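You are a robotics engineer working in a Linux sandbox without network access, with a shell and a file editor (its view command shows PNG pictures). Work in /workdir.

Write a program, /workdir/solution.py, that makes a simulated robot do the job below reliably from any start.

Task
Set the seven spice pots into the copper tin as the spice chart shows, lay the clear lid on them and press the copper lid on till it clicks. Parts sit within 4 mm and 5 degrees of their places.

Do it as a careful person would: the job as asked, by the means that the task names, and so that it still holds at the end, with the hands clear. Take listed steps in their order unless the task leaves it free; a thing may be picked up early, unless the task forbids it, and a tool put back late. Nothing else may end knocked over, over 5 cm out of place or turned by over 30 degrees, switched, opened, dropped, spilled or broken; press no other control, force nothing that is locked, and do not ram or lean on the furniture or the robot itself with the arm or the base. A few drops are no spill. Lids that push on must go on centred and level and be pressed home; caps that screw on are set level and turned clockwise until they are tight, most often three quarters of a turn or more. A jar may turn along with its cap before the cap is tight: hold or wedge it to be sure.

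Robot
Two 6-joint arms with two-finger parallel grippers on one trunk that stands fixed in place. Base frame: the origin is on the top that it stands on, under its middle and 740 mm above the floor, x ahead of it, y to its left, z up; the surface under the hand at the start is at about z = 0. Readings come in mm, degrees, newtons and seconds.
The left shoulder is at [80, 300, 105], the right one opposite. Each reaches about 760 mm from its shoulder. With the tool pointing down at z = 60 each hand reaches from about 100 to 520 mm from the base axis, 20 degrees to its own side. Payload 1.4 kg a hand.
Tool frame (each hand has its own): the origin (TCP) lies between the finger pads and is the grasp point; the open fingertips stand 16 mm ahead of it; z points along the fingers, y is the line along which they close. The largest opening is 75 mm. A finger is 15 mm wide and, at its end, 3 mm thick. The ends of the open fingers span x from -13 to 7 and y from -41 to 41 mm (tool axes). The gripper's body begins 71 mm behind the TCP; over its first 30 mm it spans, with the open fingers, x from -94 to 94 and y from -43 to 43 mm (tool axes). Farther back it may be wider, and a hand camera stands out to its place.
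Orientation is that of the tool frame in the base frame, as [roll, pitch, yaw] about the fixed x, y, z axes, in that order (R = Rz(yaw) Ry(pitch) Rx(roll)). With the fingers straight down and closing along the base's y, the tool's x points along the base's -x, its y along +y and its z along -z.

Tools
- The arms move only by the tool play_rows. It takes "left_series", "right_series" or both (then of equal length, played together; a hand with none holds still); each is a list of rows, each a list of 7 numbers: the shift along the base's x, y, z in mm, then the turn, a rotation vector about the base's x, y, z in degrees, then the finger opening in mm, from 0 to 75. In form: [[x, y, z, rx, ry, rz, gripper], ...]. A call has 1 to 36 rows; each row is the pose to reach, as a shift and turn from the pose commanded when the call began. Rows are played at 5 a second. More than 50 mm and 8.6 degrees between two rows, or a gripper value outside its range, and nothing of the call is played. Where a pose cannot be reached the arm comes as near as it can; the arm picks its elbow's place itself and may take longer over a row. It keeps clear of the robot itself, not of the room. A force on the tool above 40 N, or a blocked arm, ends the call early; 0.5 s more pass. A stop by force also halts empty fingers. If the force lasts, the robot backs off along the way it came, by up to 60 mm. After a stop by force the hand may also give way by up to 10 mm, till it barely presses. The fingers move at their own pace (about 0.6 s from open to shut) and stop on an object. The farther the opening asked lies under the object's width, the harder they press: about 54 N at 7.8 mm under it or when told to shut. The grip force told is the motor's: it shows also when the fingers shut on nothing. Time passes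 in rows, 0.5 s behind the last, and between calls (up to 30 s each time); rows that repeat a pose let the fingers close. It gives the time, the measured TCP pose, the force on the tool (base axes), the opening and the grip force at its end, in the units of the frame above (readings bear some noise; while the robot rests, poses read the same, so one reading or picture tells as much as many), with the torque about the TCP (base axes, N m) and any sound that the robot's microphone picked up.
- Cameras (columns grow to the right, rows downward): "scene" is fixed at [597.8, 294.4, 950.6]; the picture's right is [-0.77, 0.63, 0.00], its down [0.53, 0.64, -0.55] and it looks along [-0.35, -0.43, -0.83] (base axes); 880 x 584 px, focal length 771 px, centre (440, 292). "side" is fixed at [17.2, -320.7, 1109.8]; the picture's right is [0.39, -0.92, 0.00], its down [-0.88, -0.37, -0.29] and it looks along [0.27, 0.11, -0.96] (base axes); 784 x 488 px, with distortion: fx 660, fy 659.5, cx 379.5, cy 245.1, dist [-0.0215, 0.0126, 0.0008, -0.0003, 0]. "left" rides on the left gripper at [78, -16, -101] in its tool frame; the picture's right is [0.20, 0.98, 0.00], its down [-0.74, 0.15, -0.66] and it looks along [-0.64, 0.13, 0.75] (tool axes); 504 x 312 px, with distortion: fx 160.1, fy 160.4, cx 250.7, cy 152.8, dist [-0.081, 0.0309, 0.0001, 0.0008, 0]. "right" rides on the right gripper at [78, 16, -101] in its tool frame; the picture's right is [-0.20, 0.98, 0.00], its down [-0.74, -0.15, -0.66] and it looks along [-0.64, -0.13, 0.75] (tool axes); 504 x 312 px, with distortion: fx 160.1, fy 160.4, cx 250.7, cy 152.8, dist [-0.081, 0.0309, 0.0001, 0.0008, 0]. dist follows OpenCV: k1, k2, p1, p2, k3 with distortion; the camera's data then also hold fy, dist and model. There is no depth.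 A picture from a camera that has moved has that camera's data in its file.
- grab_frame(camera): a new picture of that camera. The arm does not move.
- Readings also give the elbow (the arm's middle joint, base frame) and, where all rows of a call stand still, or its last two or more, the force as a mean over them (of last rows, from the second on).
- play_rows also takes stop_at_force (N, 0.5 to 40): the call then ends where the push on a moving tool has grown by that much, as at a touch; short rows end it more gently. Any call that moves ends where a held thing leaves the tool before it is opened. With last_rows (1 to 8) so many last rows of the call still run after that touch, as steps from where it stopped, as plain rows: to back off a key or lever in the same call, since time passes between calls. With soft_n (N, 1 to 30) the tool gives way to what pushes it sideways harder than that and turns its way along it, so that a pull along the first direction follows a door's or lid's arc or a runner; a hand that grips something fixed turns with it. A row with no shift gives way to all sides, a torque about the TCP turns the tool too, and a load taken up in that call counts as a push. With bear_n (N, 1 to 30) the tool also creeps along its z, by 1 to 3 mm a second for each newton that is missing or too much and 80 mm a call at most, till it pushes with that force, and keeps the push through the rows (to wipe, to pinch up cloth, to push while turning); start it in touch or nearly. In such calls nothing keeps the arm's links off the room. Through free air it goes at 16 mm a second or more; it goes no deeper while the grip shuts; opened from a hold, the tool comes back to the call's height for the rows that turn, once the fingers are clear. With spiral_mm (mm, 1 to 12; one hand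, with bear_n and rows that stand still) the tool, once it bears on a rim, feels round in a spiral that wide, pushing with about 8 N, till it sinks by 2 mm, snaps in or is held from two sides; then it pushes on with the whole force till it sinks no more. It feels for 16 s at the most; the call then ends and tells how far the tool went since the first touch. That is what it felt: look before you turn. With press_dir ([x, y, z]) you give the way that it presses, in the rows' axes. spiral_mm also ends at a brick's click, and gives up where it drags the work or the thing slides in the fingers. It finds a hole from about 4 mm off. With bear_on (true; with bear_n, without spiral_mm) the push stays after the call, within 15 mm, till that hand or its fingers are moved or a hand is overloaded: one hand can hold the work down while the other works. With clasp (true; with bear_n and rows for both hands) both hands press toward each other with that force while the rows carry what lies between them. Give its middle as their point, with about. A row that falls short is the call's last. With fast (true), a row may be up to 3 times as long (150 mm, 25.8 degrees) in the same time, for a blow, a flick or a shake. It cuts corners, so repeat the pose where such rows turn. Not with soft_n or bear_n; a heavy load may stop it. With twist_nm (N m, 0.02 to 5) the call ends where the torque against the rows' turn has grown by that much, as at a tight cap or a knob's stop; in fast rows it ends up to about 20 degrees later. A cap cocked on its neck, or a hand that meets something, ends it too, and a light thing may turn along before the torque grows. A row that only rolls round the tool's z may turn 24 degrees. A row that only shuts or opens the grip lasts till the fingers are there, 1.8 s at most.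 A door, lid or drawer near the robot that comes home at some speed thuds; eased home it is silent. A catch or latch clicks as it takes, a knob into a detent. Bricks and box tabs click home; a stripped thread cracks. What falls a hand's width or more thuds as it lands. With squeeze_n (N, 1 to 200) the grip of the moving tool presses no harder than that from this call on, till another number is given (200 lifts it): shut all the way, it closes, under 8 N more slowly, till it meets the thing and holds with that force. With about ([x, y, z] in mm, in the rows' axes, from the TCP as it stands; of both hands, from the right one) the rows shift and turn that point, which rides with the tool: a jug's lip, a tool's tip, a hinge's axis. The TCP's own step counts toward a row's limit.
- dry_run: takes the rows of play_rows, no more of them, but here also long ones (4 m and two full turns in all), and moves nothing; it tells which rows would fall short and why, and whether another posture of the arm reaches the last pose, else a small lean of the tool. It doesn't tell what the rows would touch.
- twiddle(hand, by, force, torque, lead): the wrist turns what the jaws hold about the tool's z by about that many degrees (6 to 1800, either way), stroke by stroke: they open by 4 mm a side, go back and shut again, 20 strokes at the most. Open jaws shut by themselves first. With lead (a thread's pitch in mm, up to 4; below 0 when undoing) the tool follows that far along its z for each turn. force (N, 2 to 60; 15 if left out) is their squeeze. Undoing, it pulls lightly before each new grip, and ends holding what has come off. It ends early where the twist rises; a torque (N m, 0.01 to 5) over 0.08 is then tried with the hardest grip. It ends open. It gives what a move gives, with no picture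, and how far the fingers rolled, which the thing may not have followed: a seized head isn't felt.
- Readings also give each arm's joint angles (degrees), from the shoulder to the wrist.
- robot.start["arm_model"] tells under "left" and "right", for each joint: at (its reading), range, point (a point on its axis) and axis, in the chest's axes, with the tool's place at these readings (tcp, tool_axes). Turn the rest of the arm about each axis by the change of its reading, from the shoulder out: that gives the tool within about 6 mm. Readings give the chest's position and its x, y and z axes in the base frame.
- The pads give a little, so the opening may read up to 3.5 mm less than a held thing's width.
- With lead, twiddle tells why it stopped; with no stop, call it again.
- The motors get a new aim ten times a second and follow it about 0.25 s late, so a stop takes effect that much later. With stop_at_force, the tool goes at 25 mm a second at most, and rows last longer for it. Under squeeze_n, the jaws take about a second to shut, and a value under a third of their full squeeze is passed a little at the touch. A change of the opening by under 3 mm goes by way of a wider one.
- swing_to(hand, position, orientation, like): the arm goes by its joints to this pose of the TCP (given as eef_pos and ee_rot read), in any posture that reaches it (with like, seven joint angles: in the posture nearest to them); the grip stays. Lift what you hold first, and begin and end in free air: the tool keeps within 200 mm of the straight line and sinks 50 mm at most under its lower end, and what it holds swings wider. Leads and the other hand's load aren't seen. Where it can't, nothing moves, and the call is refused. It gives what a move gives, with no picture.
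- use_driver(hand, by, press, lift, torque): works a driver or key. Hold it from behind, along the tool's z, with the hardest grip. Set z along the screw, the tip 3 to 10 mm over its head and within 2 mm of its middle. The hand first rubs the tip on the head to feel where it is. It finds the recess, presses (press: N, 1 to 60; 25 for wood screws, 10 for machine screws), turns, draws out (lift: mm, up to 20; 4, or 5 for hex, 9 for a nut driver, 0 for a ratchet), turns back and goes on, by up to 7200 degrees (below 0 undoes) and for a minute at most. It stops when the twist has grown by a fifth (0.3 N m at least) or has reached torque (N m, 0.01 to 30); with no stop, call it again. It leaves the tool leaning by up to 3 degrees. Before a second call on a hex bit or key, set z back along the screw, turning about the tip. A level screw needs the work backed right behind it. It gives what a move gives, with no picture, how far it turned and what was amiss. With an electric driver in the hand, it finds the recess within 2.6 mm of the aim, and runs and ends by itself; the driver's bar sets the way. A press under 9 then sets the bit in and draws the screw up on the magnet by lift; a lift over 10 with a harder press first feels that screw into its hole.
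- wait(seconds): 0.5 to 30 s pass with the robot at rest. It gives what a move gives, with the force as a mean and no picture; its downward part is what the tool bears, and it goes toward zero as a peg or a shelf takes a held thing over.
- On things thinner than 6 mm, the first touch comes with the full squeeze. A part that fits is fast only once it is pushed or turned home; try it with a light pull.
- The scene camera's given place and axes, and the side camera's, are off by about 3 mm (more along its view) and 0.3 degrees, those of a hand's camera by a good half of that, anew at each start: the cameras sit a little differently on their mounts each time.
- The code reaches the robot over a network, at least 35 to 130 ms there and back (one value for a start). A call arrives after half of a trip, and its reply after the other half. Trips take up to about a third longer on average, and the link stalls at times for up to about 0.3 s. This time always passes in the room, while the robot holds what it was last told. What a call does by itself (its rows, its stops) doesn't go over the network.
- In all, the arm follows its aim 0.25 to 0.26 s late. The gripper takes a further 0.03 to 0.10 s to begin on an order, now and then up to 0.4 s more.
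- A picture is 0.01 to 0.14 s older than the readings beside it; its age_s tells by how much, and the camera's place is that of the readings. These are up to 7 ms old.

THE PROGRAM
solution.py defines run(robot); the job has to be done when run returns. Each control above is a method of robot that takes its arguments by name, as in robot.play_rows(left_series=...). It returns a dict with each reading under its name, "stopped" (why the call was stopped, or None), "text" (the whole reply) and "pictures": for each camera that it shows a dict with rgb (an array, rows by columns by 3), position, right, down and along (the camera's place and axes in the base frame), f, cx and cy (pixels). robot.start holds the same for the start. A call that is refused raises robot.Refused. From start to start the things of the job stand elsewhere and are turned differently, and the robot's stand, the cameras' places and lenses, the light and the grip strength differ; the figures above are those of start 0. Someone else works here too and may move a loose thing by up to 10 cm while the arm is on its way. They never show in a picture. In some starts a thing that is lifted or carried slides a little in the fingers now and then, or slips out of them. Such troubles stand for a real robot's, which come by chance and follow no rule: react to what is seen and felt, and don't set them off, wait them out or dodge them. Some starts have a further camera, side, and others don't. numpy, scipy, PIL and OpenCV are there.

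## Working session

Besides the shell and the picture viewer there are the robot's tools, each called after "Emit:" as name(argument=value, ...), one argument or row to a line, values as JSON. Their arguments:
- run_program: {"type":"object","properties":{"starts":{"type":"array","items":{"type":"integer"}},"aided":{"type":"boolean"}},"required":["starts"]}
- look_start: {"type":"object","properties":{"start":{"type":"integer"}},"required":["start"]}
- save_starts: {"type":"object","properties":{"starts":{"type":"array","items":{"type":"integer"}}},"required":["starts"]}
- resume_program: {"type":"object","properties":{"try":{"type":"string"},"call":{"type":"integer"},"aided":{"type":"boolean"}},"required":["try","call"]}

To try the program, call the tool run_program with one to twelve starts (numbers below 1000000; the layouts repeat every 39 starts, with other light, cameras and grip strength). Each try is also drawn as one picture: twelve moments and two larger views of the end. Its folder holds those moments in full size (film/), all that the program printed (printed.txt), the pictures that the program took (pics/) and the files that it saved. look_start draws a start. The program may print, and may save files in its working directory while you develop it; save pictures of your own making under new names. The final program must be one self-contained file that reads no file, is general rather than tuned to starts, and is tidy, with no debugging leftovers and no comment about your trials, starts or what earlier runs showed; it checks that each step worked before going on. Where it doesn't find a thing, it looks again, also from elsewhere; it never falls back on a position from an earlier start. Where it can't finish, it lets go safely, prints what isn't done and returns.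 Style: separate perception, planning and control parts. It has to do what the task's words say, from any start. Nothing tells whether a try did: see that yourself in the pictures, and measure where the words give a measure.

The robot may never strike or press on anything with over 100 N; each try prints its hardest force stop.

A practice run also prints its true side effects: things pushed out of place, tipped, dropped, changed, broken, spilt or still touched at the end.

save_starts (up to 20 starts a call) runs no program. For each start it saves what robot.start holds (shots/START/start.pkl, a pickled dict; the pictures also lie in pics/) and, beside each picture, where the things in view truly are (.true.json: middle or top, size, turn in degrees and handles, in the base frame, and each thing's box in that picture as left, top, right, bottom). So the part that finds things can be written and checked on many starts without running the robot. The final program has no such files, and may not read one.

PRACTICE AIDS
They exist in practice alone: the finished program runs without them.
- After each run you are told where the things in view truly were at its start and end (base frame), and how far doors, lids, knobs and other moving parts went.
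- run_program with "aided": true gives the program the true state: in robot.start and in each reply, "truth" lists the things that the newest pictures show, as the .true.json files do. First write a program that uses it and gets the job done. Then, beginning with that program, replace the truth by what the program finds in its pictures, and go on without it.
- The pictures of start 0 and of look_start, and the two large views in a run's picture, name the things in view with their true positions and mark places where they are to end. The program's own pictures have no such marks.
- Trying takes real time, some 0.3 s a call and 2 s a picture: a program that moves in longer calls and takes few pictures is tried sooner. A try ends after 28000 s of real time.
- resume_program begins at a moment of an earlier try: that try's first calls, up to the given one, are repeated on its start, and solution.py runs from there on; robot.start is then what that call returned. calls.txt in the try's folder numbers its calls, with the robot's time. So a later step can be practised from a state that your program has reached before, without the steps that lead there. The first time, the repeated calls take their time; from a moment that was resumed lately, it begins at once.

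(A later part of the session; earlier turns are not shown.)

```bash
cd /workdir/dev && wc -l p*.py && cat p0.py && cat build.sh
```

```text
  287 p0.py
  625 p1.py
  425 p2.py
   81 p3.py
  358 p4.py
   32 prof.py
 1808 total
"""Fill the masala dabba: seven pots as on the chart, the clear lid, the copper lid.

Every part is round and of known size, so its rim gives its pose in a picture. One Kalman
filter holds the poses of the parts together with the errors of the arms and the cameras,
and the hands are steered by that estimate.

Lengths are in mm and angles in radians, unless a name or a docstring says degrees. Poses are
4 x 4 matrices. A part's frame lies in the middle of its top rim, z up. The hand frame is the
tool frame turned over: z points from the fingertips to the wrist, x away from the camera.
"""
from dataclasses import dataclass

import cv2
import numpy as np
from scipy import ndimage
from scipy.spatial.transform import Rotation

# ======================================================================================
# The job
# ======================================================================================

RIDGE, FALL, RISE = 0, 1, -1  # how the brightness runs, going outward across a contour
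RED, BLUE = 0, 2


@dataclass(frozen=True)
class Shape:
    radius: float
    hole: float  # radius inside which one can see through
    height: float  # from the foot to the top rim
    knob: float  # height of the knob over the top rim
    channel: int  # colour channel in which the contours show best
    contours: tuple  # (radius, depth under the top rim, kind)
    swatch: tuple  # (inner radius, outer radius, depth) of the patch that shows the colour


POT_SHAPE = Shape(27.8, 0.0, 36.0, 0.0, BLUE, ((27.2, 1.0, RIDGE),), (2.0, 13.0, 4.0))
TIN_SHAPE = Shape(90.0, 88.5, 46.0, 0.0, BLUE, ((90.0, 0.0, FALL),), (83.0, 86.0, 0.0))
CLEAR_SHAPE = Shape(85.5, 80.0, 4.0, 13.0, BLUE, ((79.8, 0.5, RISE), (85.4, 0.5, FALL)),
                    (82.0, 83.0, 0.0))
COPPER_SHAPE = Shape(93.5, 74.0, 26.5, 16.5, RED, ((73.8, 0.0, RISE), (93.5, 0.3, FALL)),
                     (80.0, 88.0, 0.0))
KNOB_RADIUS = 11.0

TIN, CLEAR_LID, COPPER_LID = "tin", "clear lid", "copper lid"

# The spice chart: the pots in the order of its steps, each with its bearing from the middle
# of the tin (degrees from straight ahead, to the left). Salt stands in the middle.
CHART = {"salt": None, "fennel": -90, "chilli": -30, "turmeric": 30,
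         "cumin": 90, "dry mango": 150, "mustard": -150}
RING_RADIUS = 58.2

SHAPES = {TIN: TIN_SHAPE, COPPER_LID: COPPER_SHAPE, CLEAR_LID: CLEAR_SHAPE,
          **{name: POT_SHAPE for name in CHART}}

# Colours as (log red/green, log green/blue, log green): mean and spread.
COLOURS = {
    "salt": ((0.055, 0.095, 5.10), (0.04, 0.05, 0.30)),
    "fennel": ((-0.11, 0.68, 4.50), (0.06, 0.12, 0.35)),
    "chilli": ((0.98, 0.18, 3.70), (0.12, 0.07, 0.40)),
    "turmeric": ((0.36, 1.20, 4.80), (0.06, 0.14, 0.35)),
    "cumin": ((0.32, 0.36, 3.80), (0.06, 0.07, 0.38)),
    "dry mango": ((0.17, 0.325, 4.90), (0.04, 0.05, 0.30)),
    "mustard": ((0.11, 0.09, 3.60), (0.05, 0.06, 0.33)),
    TIN: ((0.07, 0.13, 4.80), (0.06, 0.07, 0.50)),
    CLEAR_LID: ((0.07, 0.13, 5.00), (0.07, 0.08, 0.45)),
    COPPER_LID: ((0.55, 0.50, 4.45), (0.10, 0.12, 0.45)),
}

PALE = "salt"  # as bright as the steel around it, so its rim shows only faintly

BOARD_TOP = 10.0
BOARD_EDGE_BAND = (100.0, 180.0)  # x within which a pot may stand across the board's near edge
TIN_FLOOR = 4.0
WORK_AREA = ((60.0, 580.0), (-700.0, 640.0))
SPARE_AREA = ((180.0, 460.0), (-390.0, 200.0))  # surely on the board
CHART_FOOT_X, CHART_LEAN = 510.0, 0.5  # the chart leans back from this line, mm per mm
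SIDES = {"right": -1, "left": 1}

# ======================================================================================
# Geometry
# ======================================================================================


def pose(position=(0, 0, 0), rotation=None):
    result = np.tile(np.eye(4), (*np.shape(position)[:-1], 1, 1))
    result[..., :3, 3] = position
    if rotation is not None:
        result[..., :3, :3] = rotation
    return result


def turn(vectors):
    matrices = Rotation.from_rotvec(np.reshape(vectors, (-1, 3))).as_matrix()
    return matrices.reshape(*np.shape(vectors), 3)


def turn_between(start, end):
    """Rotation vector that takes one pose's axes to the other's."""
    change = end[..., :3, :3] @ np.swapaxes(start[..., :3, :3], -1, -2)
    return Rotation.from_matrix(change).as_rotvec()


def twist_between(start, end):
    return np.r_[end[:3, 3] - start[:3, 3], turn_between(start, end)]


def facing(heading, lean=0.0):
    """Axes that face along a heading, their -z leaning forward (both in degrees)."""
    return turn([0, 0, np.radians(heading)]) @ turn([0, -np.radians(lean), 0])


def nudged(frames, twists):
    """Poses shifted, and turned about their own origins, by 6-vectors."""
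    return pose(frames[..., :3, 3] + twists[..., :3], turn(twists[..., 3:]) @ frames[..., :3, :3])


def raised(frames, height):
    result = np.array(frames)
    result[..., 2, 3] += height
    return result


def transform(frames, points):
    return points @ np.swapaxes(frames[..., :3, :3], -1, -2) + frames[..., None, :3, 3]


def unit(vectors):
    return vectors / np.linalg.norm(vectors, axis=-1, keepdims=True)


def skew(vectors):
    return np.cross(np.eye(3), vectors[..., None, :])


def wrap(angle):
    return (angle + np.pi) % (2 * np.pi) - np.pi


def spokes(count):
    angles = np.arange(count) * 2 * np.pi / count
    return np.stack([np.cos(angles), np.sin(angles), np.zeros(count)], 1)


def rim_frame(states):
    """Frames of round parts from their states (x, y, z, axis slope in x, axis slope in y)."""
    states = np.asarray(states, float)
    one = np.ones(states.shape[:-1])
    frames = np.zeros(one.shape + (4, 4))
    frames[..., :3, 2] = unit(np.stack([states[..., 3], states[..., 4], one], -1))
    frames[..., :3, 0] = unit(np.stack([one, 0 * one, -states[..., 3]], -1))
    frames[..., :3, 1] = np.cross(frames[..., :3, 2], frames[..., :3, 0])
    frames[..., :3, 3] = states[..., :3]
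    frames[..., 3, 3] = 1
    return frames


def rim_state(frame):
    return np.r_[frame[:3, 3], frame[:2, 2] / frame[2, 2]]


def tilt_degrees(frame):
    return np.degrees(np.arccos(np.clip(frame[2, 2], -1, 1)))


def level_gap(a, b):
    """Distance between two poses, seen from above."""
    return np.linalg.norm(a[:2, 3] - b[:2, 3])


# ======================================================================================
# The robot's build
# ======================================================================================

TOOL_TO_HAND = np.diag([-1.0, 1.0, -1.0])
JOINTS = [0, 1, 3, 4, 5, 6]  # the third of the seven reported joints is fixed
WIDE_OPEN = 75.0
FINGERTIP = np.array([-2.0, 0.0, -16.0])  # middle of the fingers' ends
FINGER_BACK = -7.0
FINGER_SECTIONS = np.array([(-16, 3.5, 2.5), (12, 28, 7.5), (52, 70, 26), (66, 94, 26)], float)
# Edges of the right hand's open fingers that its camera sees against the background.
FINGER_OUTLINE = np.array([
    ((-7, 40.3, -11), (-7, 44.0, 10)), ((-7, 45.2, 14), (-7, 59.3, 48)),
    ((0, 59.0, 64.8), (25, 59.0, 64.8)), ((56, 40.4, 38), (8, 37.1, -10)),
    ((-7, -43.5, 9), (-7, -39.8, -11)), ((-7, -53.2, 34), (-7, -44.8, 14)),
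    ((8, -36.8, -10), (56, -40.7, 38))])
PALM = np.array([(x, y, z) for x in (-8, 43, 94) for y in (-50, 0, 50) for z in (62, 100)], float)
CAMERA_BOX = np.array([(x, y, z) for x in (-96, -68) for y in (-30, 0, 30) for z in (86, 118)],
                      float)


def mirrored(side, points):
    """Points of the right hand, carried over to the hand on this side."""
    return points * [1, -SIDES[side], 1]


def finger_points(opening, heights, sign):
    """Corners of one finger's cross-sections. FINGER_SECTIONS holds (z, front x, thickness)."""
    levels, fronts, thicknesses = FINGER_SECTIONS.T
    return np.array([(x, sign * (opening / 2 + y), z) for z in heights
                     for x in (FINGER_BACK, np.interp(z, levels, fronts))
                     for y in (0, np.interp(z, levels, thicknesses))])


class Kinematics:
    """One arm: a turntable, three parallel hinges, a side hinge and a roll."""

    UPRIGHT = np.radians([0, 0, 90, 90, 90, 0])

    def __init__(self, start, side):
        model = start["arm_model"][side]
        chest = np.array(start["chest position"])
        self.limits = np.radians(model["range"])[JOINTS]
        self._angles = np.radians(model["at"])[JOINTS]
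        self._points = np.array(model["point"])[JOINTS] + chest
        self._axes = unit(np.array(model["axis"])[JOINTS])
        self._tcp = np.array(model["tcp"]) + chest
        tcp, axes, points = self.forward(self.UPRIGHT)
        wrist = points[5] + axes[5] * ((points[4] - points[5]) @ axes[5])
        self.base = points[0, :2]
        self._wrist = wrist - tcp
        self._signs = np.sign([axes[0, 2], axes[4, 0], axes[5, 2]])
        chain = np.array([p[0] - self.base[0] + 1j * p[2] for p in (*points[1:4], wrist)])
        self._shoulder = chain[0]
        self._links = np.diff(chain)

    def forward(self, angles):
        """The TCP's position, the joints' axes and a point on each."""
        turns = np.moveaxis(turn(self._axes * (angles - self._angles)[..., None]), -3, 0)
        rotation, shift, axes, points = np.eye(3) + np.zeros_like(turns[0]), 0.0, [], []
        for axis, point, change in zip(self._axes, self._points, turns):
            axes.append(rotation @ axis)
            points.append(rotation @ point + shift)
            rotation = rotation @ change
            shift = points[-1] - rotation @ point
        return rotation @ self._tcp + shift, np.stack(axes, -2), np.stack(points, -2)

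    def inverse(self, hands):
        """For hand poses: joint angles, degrees of room to their limits, shoulders and elbows."""
        rotations = hands[..., :3, :3]
        wrist = hands[..., :3, 3] + rotations @ self._wrist
        outward = (wrist[..., 0] - self.base[0]) + 1j * (wrist[..., 1] - self.base[1])
        azimuth = np.angle(outward)
        cos, sin = np.cos(azimuth), np.sin(azimuth)
        ahead = cos[..., None] * rotations[..., 0, :] + sin[..., None] * rotations[..., 1, :]
        across = cos[..., None] * rotations[..., 1, :] - sin[..., None] * rotations[..., 0, :]
        pitch = np.arctan2(ahead[..., 2], rotations[..., 2, 2])
        sway = -np.arcsin(np.clip(across[..., 2], -1, 1))
        roll = np.arctan2(across[..., 0], across[..., 1])
        upper, fore, last = self._links
        reach = np.abs(outward) + 1j * wrist[..., 2] - self._shoulder - last * np.exp(-1j * pitch)
        cosine = (np.abs(reach) ** 2 - abs(upper) ** 2 - abs(fore) ** 2) / (2 * abs(upper * fore))
        bend = np.arccos(np.clip(cosine, -1, 1))
        rise = np.angle(reach) + np.angle(abs(upper) + abs(fore) * np.exp(1j * bend))
        shoulder = np.angle(upper) - rise
        elbow = bend - np.angle(upper / fore)
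        angles = self.UPRIGHT + np.stack(
            [self._signs[0] * azimuth, shoulder, elbow, pitch - shoulder - elbow,
             self._signs[1] * sway, self._signs[2] * roll], -1)
        room = np.minimum(angles - self.limits[:, 0], self.limits[:, 1] - angles).min(-1)
        room = np.minimum(np.degrees(room), (np.degrees(bend) - 15) / 2)
        ends = self._shoulder + np.multiply.outer([0, abs(upper)], np.exp(1j * rise))
        shoulders, elbows = np.stack(
            [self.base[0] + cos * ends.real, self.base[1] + sin * ends.real, ends.imag], -1)
        return angles, room, shoulders, elbows


class Readings:
    """The newest reply of the robot that holds readings."""

    def __init__(self, reply):
        self.reply = reply

    def hand(self, side):
        tool = Rotation.from_euler("xyz", self.reply[side + "_ee_rot"], degrees=True)
        return pose(self.reply[side + "_eef_pos"], tool.as_matrix() @ TOOL_TO_HAND)

    def angles(self, side):
        return np.radians(self.reply[side + "_joint angles"])[JOINTS]

    def opening(self, side):
        return self.reply[side + "_gripper_width"]

    def force(self, side):
        return np.array(self.reply[side + "_ft_force"])


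#!/bin/bash
cd /workdir/dev
if [ "$1" = final ]; then cat p0.py p1.py p2.py p3.py p4.py > ../solution.py
else (cat p0.py p1.py p2.py p3.py p4.py watchdog.py; echo "_LIMIT=${1:-500}"; cat tail.py $2) > ../solution.py; fi
python3 -m py_compile ../solution.py
```

```bash
cd /workdir/dev && cat p2.py
```

```text
# ======================================================================================
# Planning
# ======================================================================================

CARRY_HEIGHT = 70.0  # of a carried part's foot
TRAVEL_HEIGHT = 102.0  # of an empty hand
TURN_STEP = np.radians(7.5)  # per row
POT_GRIP_DEPTH = 9.0  # of the fingertips under a pot's rim
PUSH_DEPTH = 6.0
PICKING_GAPS = {20.0: 0.0, 13.0: 0.6, 7.0: 2.0}  # opening beyond a part's width: its cost
RELEASE_GAP = 16.0  # how much wider than a part the fingers spring when they let go of it
LID_SEAT = 18.0  # height of the shut lid's top rim over the tin's
HEADINGS = np.array([pose(rotation=facing(heading)) for heading in range(-180, 180, 6)])

# The right hand and its wrist as balls (x, y, z, radius); the mast as capsules (end, end, radius).
HAND_BALLS = np.array([(4, 54, 58, 25), (4, -54, 58, 25), (57, 35, 54, 40), (57, -35, 54, 40),
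                       (-3, 41, 3, 16), (-3, -41, 3, 16), (-89, 11, 116, 23), (-87, 38, 115, 17),
                       (45, 0, 190, 45)], float)
MAST = (((0, 0, -5), (0, 0, 10), 48.0), ((0, 0, 0), (0, 0, 120), 28.0),
        ((0, 0, 130), (-160, 0, 560), 20.0))


def place_of(name, tin):
    """Where a part belongs, given the tin's frame."""
    pot_rims = tin[2, 3] - TIN_SHAPE.height + TIN_FLOOR + POT_SHAPE.height
    lid_rims = {CLEAR_LID: pot_rims + CLEAR_SHAPE.height, COPPER_LID: tin[2, 3] + LID_SEAT}
    height = lid_rims.get(name, pot_rims)
    offset = np.zeros(3) if CHART.get(name) is None else facing(CHART[name])[:, 0] * RING_RADIUS
    return pose(np.r_[tin[:2, 3], height] + offset)


def grip_width(shape):
    return 2 * (KNOB_RADIUS if shape.knob else shape.radius)


def grips_for(shape):
    """Hand poses in a part's frame, with a small cost for the less handy ones.

    A pot is held across its wall just under the rim, so that only the thin fingertips go
    between its neighbours; a lid is held by its knob.
    """
    if shape.knob:
        options = [(lean, 0.0, 2.5 + 0.1 * abs(lean)) for lean in (-10, 0, 10, 20, 28)]
    else:
        options = [(lean, shift, -POT_GRIP_DEPTH)
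                   for lean in (0, 10, 20, 28) for shift in (-4, -2, 0, 2, 3)]
        options += [(lean, shift, 2 - POT_GRIP_DEPTH) for lean, shift in ((-12, -4), (0, -4), (10, -3))]
        options += [(lean, -2, -1 - POT_GRIP_DEPTH) for lean in (-12, -24, -36, -46, -55)]
    grips = [pose([shift, 0, height] - facing(0, lean) @ FINGERTIP, facing(0, lean))
             for lean, shift, height in options]
    costs = [((lean - 6) / 35) ** 2 + (shift / 6) ** 2 + (0 < -height < POT_GRIP_DEPTH)
             for lean, shift, height in options]
    return np.array(grips), np.array(costs)


def stances_for(shape, in_tin):
    """Ways to let a part go, by stance and heading, and the stances' costs.

    Where the hand lacks room, a pot may meet the board edge first, or be let go just over the
    floor of the tin.
    """
    edge = np.array([-shape.radius, 0, -shape.height])
    if shape.knob:
        options = [(pose(), 0.0)]
    elif in_tin:
        options = [(pose([0, 0, height]), height ** 2 / 16) for height in (0, 2.5, 5, 7.5)]
    else:
        options = [(pose(edge - facing(0, tip) @ edge, facing(0, tip)), tip / 8)
                   for tip in (0, 8, 16)]
    stances, costs = map(np.array, zip(*options))
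    return HEADINGS[None] @ stances[:, None], costs[:, None]


def hand_points(opening):
    """Points on the hand's surface, dense at the fingertips."""
    heights = [*range(-16, 8, 2), 12, 30, 52, 66]
    corners = np.vstack([finger_points(opening, heights, sign) for sign in (1, -1)])
    return np.vstack([corners, (corners[1::4] + corners[3::4]) / 2, PALM, CAMERA_BOX])


def distance_to_part(points, shape, frame):
    local = (points - frame[:3, 3]) @ frame[:3, :3]
    radial = np.hypot(local[..., 0], local[..., 1])

    def distance(beside, above):
        return np.where(above > 0, np.hypot(np.maximum(beside, 0), above), np.maximum(beside, above))

    beside = radial - shape.radius
    if shape is TIN_SHAPE:
        beside = np.maximum(beside, shape.hole - radial)
    result = distance(beside, local[..., 2])
    if shape.knob:
        result = np.minimum(result, distance(radial - KNOB_RADIUS, local[..., 2] - shape.knob))
    return result


def distance_to_capsule(points, start, end, radius):
    start, axis = np.asarray(start, float), np.subtract(end, start)
    share = np.clip(((points - start) * axis).sum(-1) / (axis * axis).sum(-1), 0, 1)
    return np.linalg.norm(points - start - share[..., None] * axis, axis=-1) - radius


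def shortfall(value, ample, least):
    """A cost that is zero from ample on, one at least, and without bound below that."""
    return np.where(value < least, np.inf, (np.maximum(ample - value, 0) / (ample - least)) ** 2)


def above(hands, height):
    """The poses lifted to a height, unless they are higher."""
    return raised(hands, np.maximum(height - hands[..., 2, 3], 0))


def carry_lift(shape, frame):
    """How far a part must rise from a place to pass over the others."""
    return max(CARRY_HEIGHT + (6 if shape.knob else 0) + shape.height - frame[2, 3], 30.0)


@dataclass
class Pick:
    """How to pick a part up. The hand's poses are in the frame of the part as it stands."""
    side: str
    opening: float
    hover: np.ndarray
    grasp: np.ndarray
    cost: float
    regrip: bool  # whether the part has to be set down for a new grip on its way


@dataclass
class Push:
    """How to push a pot with the shut fingertips. The hand's poses are relative to its rim."""
    side: str
    direction: np.ndarray
    start: np.ndarray
    touch: np.ndarray


class Planner:
    """Chooses the arm, the grip and the hand's heading. The parts are round, so the heading
    for setting one down is free of the heading for picking it up."""

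    REGRIP_COST = 2.5

    def __init__(self, scene, arms):
        self.scene, self.arms = scene, arms
        self._unreachable = {side: [] for side in SIDES}

    def rule_out(self, side, hand):
        """Keep later plans away from a pose that the arm cannot take."""
        self._unreachable[side].append(self.scene.calibration.reading_for(side, hand))

    def left_bound(self):
        """The y up to which there is surely room before the wall on the left."""
        ys = [self.scene.frame(name)[1, 3] for name in self.scene.known]
        beyond_tin = self.scene.frame(TIN)[1, 3] + 430 if TIN in self.scene.known else 0
        return max(395, beyond_tin, max(ys, default=0) + 110)

    def parking(self, side):
        y = min(420, self.left_bound() - 125) if side == "left" else -420
        offset = y - self.arms[side].base[1]
        return pose([270, y, 185], facing(np.degrees(np.arctan2(offset, 190)), 14))

    def posture_cost(self, side, hands):
        """Cost of hand poses by their nearness to joint limits, the robot itself and the room."""
        arm, other = self.arms[side], next(s for s in SIDES if s != side)
        readings = self.scene.calibration.reading_for(side, hands, rounds=2)
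        _, room, shoulders, elbows = arm.inverse(readings)
        centres, radii = mirrored(side, HAND_BALLS[:, :3]), HAND_BALLS[:, 3]
        balls = transform(readings, centres)
        hubs = (np.r_[arm.base, 87] + shoulders[..., None, :]) / 2
        parked = transform(self.parking(other), np.array([(0, 0, 60), (45, 0, 190)]))
        capsules = [*MAST, (hubs * [1, 1, 0], hubs, 47.0),
                    (shoulders[..., None, :], elbows[..., None, :], 27.0),
                    (np.r_[self.arms[other].base, 0], np.r_[self.arms[other].base, 96], 57.0),
                    (*parked, 85.0)]
        body = (np.min([distance_to_capsule(balls, *c) for c in capsules], 0) - radii).min(-1)
        chart = (CHART_FOOT_X + CHART_LEAN * balls[..., 2] - balls[..., 0] - radii).min(-1)
        wall = self.left_bound() - np.maximum((balls[..., 1] + radii).max(-1), elbows[..., 1] + 55)
        cost = (1.5 * shortfall(room, 10, 1.5) + 6 * shortfall(body, 22, 0)
                + 2 * shortfall(wall, 30, 5) + 3 * np.minimum(shortfall(chart, 12, -10), 2))
        for failed in self._unreachable[side]:
            moved = np.linalg.norm(balls - transform(failed, centres), axis=-1).max(-1)
            cost += 4 * shortfall(moved, 60, 18)
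        return cost

    def clearance(self, hands, points, but=()):
        """For each hand pose, the least distance from points that ride with it to the parts."""
        points = transform(hands, points)
        gap = np.full(hands.shape[:-2], np.inf)
        for shape, frame in self.scene.parts(but):
            near = np.linalg.norm(hands[..., :2, 3] - frame[:2, 3], axis=-1) < shape.radius + 130
            gap[near] = np.minimum(gap[near], distance_to_part(points[near], shape, frame).min(-1))
        return gap

    def descent_cost(self, name, side, frame, grasps):
        """Cost of the arm's postures at a part and over it, and of a palm near the board."""
        hands, lift = frame @ grasps, carry_lift(SHAPES[name], frame)
        palm = transform(hands, PALM)[..., 2].min(-1) - BOARD_TOP
        return (self.posture_cost(side, hands) + 4 * shortfall(palm, 25, 0)
                + np.minimum(self.posture_cost(side, raised(hands, lift)) / 2, 3))

    def picking_costs(self, name, frame):
        """Costs of taking a part that stands there, by side, picking gap, grip and heading."""
        grips, handiness = grips_for(SHAPES[name])
        grasps = HEADINGS[None] @ grips[:, None]
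        table = np.full((len(SIDES), len(PICKING_GAPS), len(grips), len(HEADINGS)), np.inf)
        for side, costs in zip(SIDES, table):
            descent = self.descent_cost(name, side, frame, grasps) + handiness[:, None]
            usable = np.isfinite(descent)
            for cost, (margin, extra) in zip(costs, PICKING_GAPS.items()):
                points = hand_points(grip_width(SHAPES[name]) + margin)
                gap = self.clearance(frame @ grasps[usable], points, but=[name])
                cost[usable] = descent[usable] + extra + 8 * shortfall(gap, 6, 0)
        return table

    def placing_costs(self, name, frame, in_tin):
        """Least costs of setting a part down there, by side and grip, to add to picking costs."""
        stances, extra = stances_for(SHAPES[name], in_tin)
        grasps = stances @ grips_for(SHAPES[name])[0][:, None, None]
        costs = [self.placing_cost(name, side, frame, grasps) + extra for side in SIDES]
        return np.min(costs, (2, 3))[:, None, :, None]

    def placing_cost(self, name, side, frame, grasps):
        """Cost of setting a part down with these grasps, and of letting go of it there."""
        cost = self.descent_cost(name, side, frame, grasps)
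        usable = np.isfinite(cost)
        holding, releasing = (
            self.clearance(frame @ grasps[usable], hand_points(opening), but=[name])
            for opening in grip_width(SHAPES[name]) + np.array([0, RELEASE_GAP]))
        cost[usable] += 4 * shortfall(holding, 5, 0.5) + 14 * shortfall(releasing, 3.5, -4)
        return cost

    def pick(self, name):
        """How to pick a part up, or None."""
        shape, source, target = SHAPES[name], self.scene.frame(name), self.aim(name)
        grips, handiness = grips_for(shape)
        take, put = self.picking_costs(name, source), self.placing_costs(name, target, in_tin=True)
        direct, detour = take + put, np.inf
        onward = self.REGRIP_COST + (put + handiness[:, None]).min()
        for spot in self.free_spots(name, source, target)[:6]:
            if min(direct.min(), np.min(detour)) > take.min() + onward + 0.5:
                aside = self.placing_costs(name, spot, in_tin=False)
                detour = np.minimum(detour, take + aside + onward)
        total = np.minimum(direct, detour)
        if np.isinf(total.min()):
            return None
        side, margin, grip, heading = np.unravel_index(total.argmin(), total.shape)
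        side, grasp = list(SIDES)[side], HEADINGS[heading] @ grips[grip]
        opening = min(grip_width(shape) + list(PICKING_GAPS)[margin], WIDE_OPEN)
        hover = np.linalg.inv(source) @ self.hover(name, side, grasp)
        return Pick(side, opening, hover, grasp, total.min(), total.min() < direct.min())

    def still_fits(self, name, pick, expected):
        """Whether a part stands about as it did when a pick was planned, with room for the hand."""
        frame = self.scene.frame(name)
        gap = self.clearance(frame @ pick.grasp[None], hand_points(pick.opening), but=[name])[0]
        return (gap >= 0 and level_gap(expected, frame) < 10
                and tilt_degrees(np.linalg.inv(expected) @ frame) < 5)

    def hover(self, name, side, grasp):
        """Where the hand comes from and lifts a part to: straight up, unless the arm is in its
        own way there."""
        shape, frame = SHAPES[name], self.scene.frame(name)
        hand, lift = frame @ grasp, carry_lift(shape, frame)
        outward = unit(hand[:2, 3] - self.arms[side].base)
        twists = np.array([np.r_[shift * outward, lift, 0, 0, np.radians(swivel)]
                           for shift in range(-40, 81, 20) for swivel in range(-50, 51, 25)])
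        paths = np.array([[nudged(hand, twist * share) for share in np.linspace(0.125, 1, 8)]
                          for twist in twists])
        foot = transform(np.linalg.inv(grasp), spokes(24) * shape.radius - [0, 0, shape.height])
        gap = self.clearance(paths, np.vstack([hand_points(WIDE_OPEN), foot]), but=[name])
        cost = (np.minimum(self.posture_cost(side, paths), 30) + np.maximum(5 - gap, 0) ** 2).mean(1)
        cost += np.linalg.norm(twists[:, :2], axis=1) / 40 + 1.5 * np.abs(twists[:, 5])
        return paths[cost.argmin(), -1]

    def push(self, name):
        """How to push a pot that stands beside its place home, or None."""
        centre, error = self.scene.frame(name)[:3, 3], self.way_home(name) * [1, 1, 0]
        points = hand_points(0)
        turned = np.vstack([HEADINGS @ pose(rotation=facing(0, lean)) for lean in (5, 20)])
        turned = raised(turned, -PUSH_DEPTH - turned[:, 2, :3] @ FINGERTIP)
        tips = transform(turned, points)
        best, least = None, np.inf
        for direction in (facing(angle) @ unit(error) for angle in range(-36, 37, 9)):
            weights = np.exp(np.where(tips[..., 2] < 1, 2 * tips @ direction, -np.inf))
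            foremost = (weights[..., None] * tips).sum(1) / weights.sum(1)[:, None]
            touches = turned.copy()
            touches[:, :2, 3] = -(POT_SHAPE.radius * direction + foremost)[:, :2]
            starts = pose(-2.5 * direction) @ touches
            hands = pose(centre) @ starts
            fit = (8 * shortfall(self.clearance(hands, points, but=[name]), 4, 1.5)
                   + np.cross(error, direction)[2] ** 2)
            for side in SIDES:
                cost = fit + self.descent_cost(name, side, pose(centre), starts)
                if cost.min() < least:
                    index, least = cost.argmin(), cost.min()
                    best = Push(side, direction, starts[index], touches[index])
        return best

    def free_spots(self, name, source, target):
        """Free places on the board, those nearest to the way first."""
        shape, parts = SHAPES[name], self.scene.parts(but=[name])
        (near, far), (right, left) = SPARE_AREA
        spots = [pose([x, y, BOARD_TOP + shape.height])
                 for x in np.linspace(near + shape.radius, far - shape.radius, 5)
                 for y in np.linspace(right + shape.radius, left - shape.radius, 11)]
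        free = [spot for spot in spots if all(
            level_gap(spot, frame) > shape.radius + other.radius + 18 for other, frame in parts)]
        return sorted(free, key=lambda spot: level_gap(spot, source) + level_gap(spot, target))

    def stopovers(self, name):
        """Spots on which a held part can be set down, those best for picking it up again first."""
        here, target = self.scene.frame(name), self.aim(name)
        put = self.placing_costs(name, target, in_tin=True)
        spots = self.free_spots(name, here, target)[:14]
        costs = [self.stance(name, spot, in_tin=False)[1] + level_gap(spot, here) / 200
                 + min((self.picking_costs(name, spot) + put).min(), 30) for spot in spots]
        return [spots[i] for i in np.argsort(costs) if np.isfinite(costs[i])]

    def stance(self, name, target, in_tin):
        """How a held part is best let go at a target, and the cost of that with the way there."""
        shape, side = SHAPES[name], self.scene.holder[name]
        arm, start = self.arms[side], self.scene.calibration.hand(side)
        stances, extra = stances_for(shape, in_tin)
        grasps = stances @ self.scene.grip(name)
        ends = raised(target @ grasps, carry_lift(shape, target)).reshape(-1, 4, 4)
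        ways = np.array([turning_poses(np.linspace(start[:3, 3], end[:3, 3], 7),
                                       np.linspace(0, 1, 7), start, end, arm.base) for end in ends])
        roll = arm.inverse(ends)[0][:, 5] - self.scene.readings.angles(side)[5]
        cost = ((self.placing_cost(name, side, target, grasps) + extra).ravel()
                + np.minimum(self.posture_cost(side, ways), 10).mean(1) + 0.15 * np.abs(roll))
        return stances.reshape(-1, 4, 4)[cost.argmin()], cost.min()

    def viewpoint(self, side, point, height):
        """A hand pose from which its camera looks down on a point, and its cost."""
        ahead = np.array([pose([shift, 0, 0], facing(0, lean))
                          for shift, lean in ((25, 0), (25, 12), (-10, 12), (-50, 22))])
        hands = pose(np.r_[point[:2], height]) @ HEADINGS[None] @ ahead[:, None]
        roll = self.arms[side].inverse(hands)[0][..., 5]
        cost = self.posture_cost(side, hands) + 0.3 * roll ** 2 + 0.4 * np.arange(4)[:, None]
        index = np.unravel_index(cost.argmin(), cost.shape)
        return hands[index], cost[index]

    def way_home(self, name):
        """The shift that would bring a part to its place."""
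        return place_of(name, self.scene.frame(TIN))[:3, 3] - self.scene.frame(name)[:3, 3]

    def aim(self, name):
        """A part's place in the tin; for a pot, shifted a little toward the middle of its gap."""
        place = place_of(name, self.scene.frame(TIN))
        if name not in CHART:
            return place
        shifts = np.vstack([spokes(12)[:, :2] * radius for radius in (0.0, 0.5, 1.0, 1.5)])
        cost = 0.5 * (shifts ** 2).sum(1)
        for other in {TIN, *self.scene.in_tin()} - {name}:
            apart = np.linalg.norm(place[:2, 3] + shifts - self.scene.frame(other)[:2, 3], axis=1)
            gap = TIN_SHAPE.hole - apart if other == TIN else apart - POT_SHAPE.radius
            cost += np.clip(2.5 + POT_SHAPE.radius - gap, 0, 6) ** 2
        place[:2, 3] += shifts[cost.argmin()]
        return place

    def drop_risk(self, name, points):
        """How likely a pot would be to tip over if it fell at these points (x, y)."""
        risk = 0.2 * (np.abs(points[..., 0] - np.mean(BOARD_EDGE_BAND)) < 25)
        for shape, frame in self.scene.parts(but=[name]):
            apart = np.linalg.norm(points - frame[:2, 3], axis=-1)
            over = apart < shape.radius + POT_SHAPE.radius
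            if shape is TIN_SHAPE:
                over &= apart > shape.hole - POT_SHAPE.radius
            risk = np.maximum(risk, over * (0.3 if shape is CLEAR_SHAPE else 1.0))
        return risk

    def route(self, side, start, end, load=None):
        """A path between two raised poses by way of the best of many corners.

        It keeps a carried pot off the other parts as far as it can, and turns the hand where
        there is room, the way that the wrist can roll.
        """
        base, ends = self.arms[side].base, np.array([start[:3, 3], end[:3, 3]])
        corners = np.array([ends.mean(0)] + [
            (x, y, ends[:, 2].max()) for x in range(115, 450, 30)
            for y in np.linspace(ends[:, 1].min() - 110, ends[:, 1].max() + 110, 15)])[:, None]
        shares = np.linspace(0, 1, 17)[:, None]
        tracks = np.concatenate([ends[0] + shares * (corners - ends[0]),
                                 corners + shares[1:] * (ends[1] - corners)], 1)
        lengths = np.linalg.norm(np.diff(tracks, axis=1, prepend=tracks[:, :1]), axis=-1)
        risk = self.drop_risk(load, tracks[..., :2]) if load in CHART else 0 * lengths
        radial = np.linalg.norm(tracks[..., :2] - base, axis=-1)
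        progress = np.cumsum((lengths + 1e-6) * np.where((risk > 0.5) | (radial < 170), 0.05, 1), 1)
        progress /= progress[:, -1:]
        progress[:, 0] = 0
        hands = turning_poses(tracks, progress, start, end, base)
        posture = np.minimum(self.posture_cost(side, hands), 40)
        if load:
            posture += np.minimum(shortfall(radial - SHAPES[load].radius, 90, 55), 40)
        best = ((lengths * (1 + 10 * risk + posture)).sum(1) + 10 * posture.max(1)).argmin()
        whole_turn = np.linalg.norm(turn_between(hands[best, :-1], hands[best, 1:]), axis=-1)
        rows = np.r_[0, np.cumsum(np.maximum(lengths[best, 1:] / 38, whole_turn / TURN_STEP) + 1e-6)]
        marks = np.linspace(0, rows[-1], int(rows[-1]) + 2)[1:]
        points = np.stack([np.interp(marks, rows, axis) for axis in tracks[best].T], -1)
        return list(turning_poses(points, np.interp(marks, rows, progress[best]), start, end, base))


def turning_poses(points, shares, start, end, base):
    """Poses at the points whose axes have gone these shares of the way from start to end."""

    def heading(frame):
        azimuth = np.arctan2(*(frame[:2, 3] - base)[::-1])
        return azimuth + wrap(np.arctan2(frame[1, 0], frame[0, 0]) - azimuth)

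    swing = np.array([0, 0, heading(end) - heading(start)])
    lean = turn_between(start, nudged(end, np.r_[0, 0, 0, -swing]))
    flat = shares.reshape(-1, 1)
    poses = np.tile(np.eye(4), (len(flat), 1, 1))
    poses[:, :3, :3] = turn(flat * swing) @ turn(flat * lean) @ start[:3, :3]
    poses[:, :3, 3] = points.reshape(-1, 3)
    return poses.reshape(shares.shape + (4, 4))


def straight_path(start, end, step):
    twist = twist_between(start, end)
    count = int(max(np.linalg.norm(twist[:3]) / step, np.linalg.norm(twist[3:]) / TURN_STEP)) + 1
    return [nudged(start, twist * (i + 1) / count) for i in range(count)]
```

```bash
cd /workdir/dev && cat p3.py
```

```text
# ======================================================================================
# Control
# ======================================================================================


class Setback(Exception):
    """A step did not work out; it may be tried again after a new look."""


class Arm:
    """Moves one hand to true poses."""

    ROWS_PER_CALL = 20  # keeps a call's turn well under half a circle

    def __init__(self, robot, side, scene, planner):
        self.robot, self.side, self.planner = robot, side, planner
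        self.readings, self.calibration = scene.readings, scene.calibration
        self.opening = WIDE_OPEN
        self.heard = ""

    def hand(self):
        return self.calibration.hand(self.side)

    def width(self):
        return self.readings.opening(self.side)

    def _series(self, twists):
        return {self.side + "_series": [
            [*map(float, twist[:3]), *map(float, np.degrees(twist[3:])), float(self.opening)]
            for twist in twists]}

    def play(self, twists, **options):
        """Play rows. Gives whether they ran to their end."""
        self.readings.reply = self.robot.play_rows(**self._series(twists), **options)
        self.heard += str(self.readings.reply.get("heard", ""))
        return not self.readings.reply["stopped"]

    def _follow(self, path, **options):
        origin = self.readings.hand(self.side)
        for stretch in np.array_split(np.array(path), -(-len(path) // self.ROWS_PER_CALL)):
            twists = [twist_between(origin, waypoint) for waypoint in stretch]
            if not self.play(twists + twists[-1:], **options):
                return False
            origin = stretch[-1]
        return True

    def can_reach(self, target):
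        origin = self.readings.hand(self.side)
        path = straight_path(origin, self.calibration.reading_for(self.side, target), 20)
        reply = self.robot.dry_run(**self._series([twist_between(origin, p) for p in path]))
        return "fall short" not in reply["text"]

    def move(self, target, step=12.0, **options):
        """Go straight to a pose."""
        reading = self.calibration.reading_for(self.side, target)
        return self._follow(straight_path(self.readings.hand(self.side), reading, step), **options)

    def travel(self, target, load=None):
        """Go from one raised pose to another."""
        reading = self.calibration.reading_for(self.side, target)
        path = self.planner.route(self.side, self.readings.hand(self.side), reading, load)
        self._follow(path)

    def align(self, target, point, tolerance, tries=3):
        """Correct the pose till a point that rides with the hand is right. Gives what is left."""
        for attempt in range(tries + 1):
            hand = self.hand()
            error = transform(target, point[None])[0] - transform(hand, point[None])[0]
            if attempt == tries or (np.linalg.norm(error[:2]) < tolerance and abs(error[2]) < 2.2):
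                return np.linalg.norm(error)
            self.move(nudged(hand, 0.85 * twist_between(hand, target)))

    def bear_down(self, force, rows=6, **options):
        self.play(np.zeros((rows, 6)), bear_n=force, press_dir=[0, 0, -1], **options)

    def set_opening(self, opening):
        self.opening = min(opening, WIDE_OPEN)
        if not self.play(np.zeros((2, 6))):
            self.play(np.zeros((2, 6)))
```

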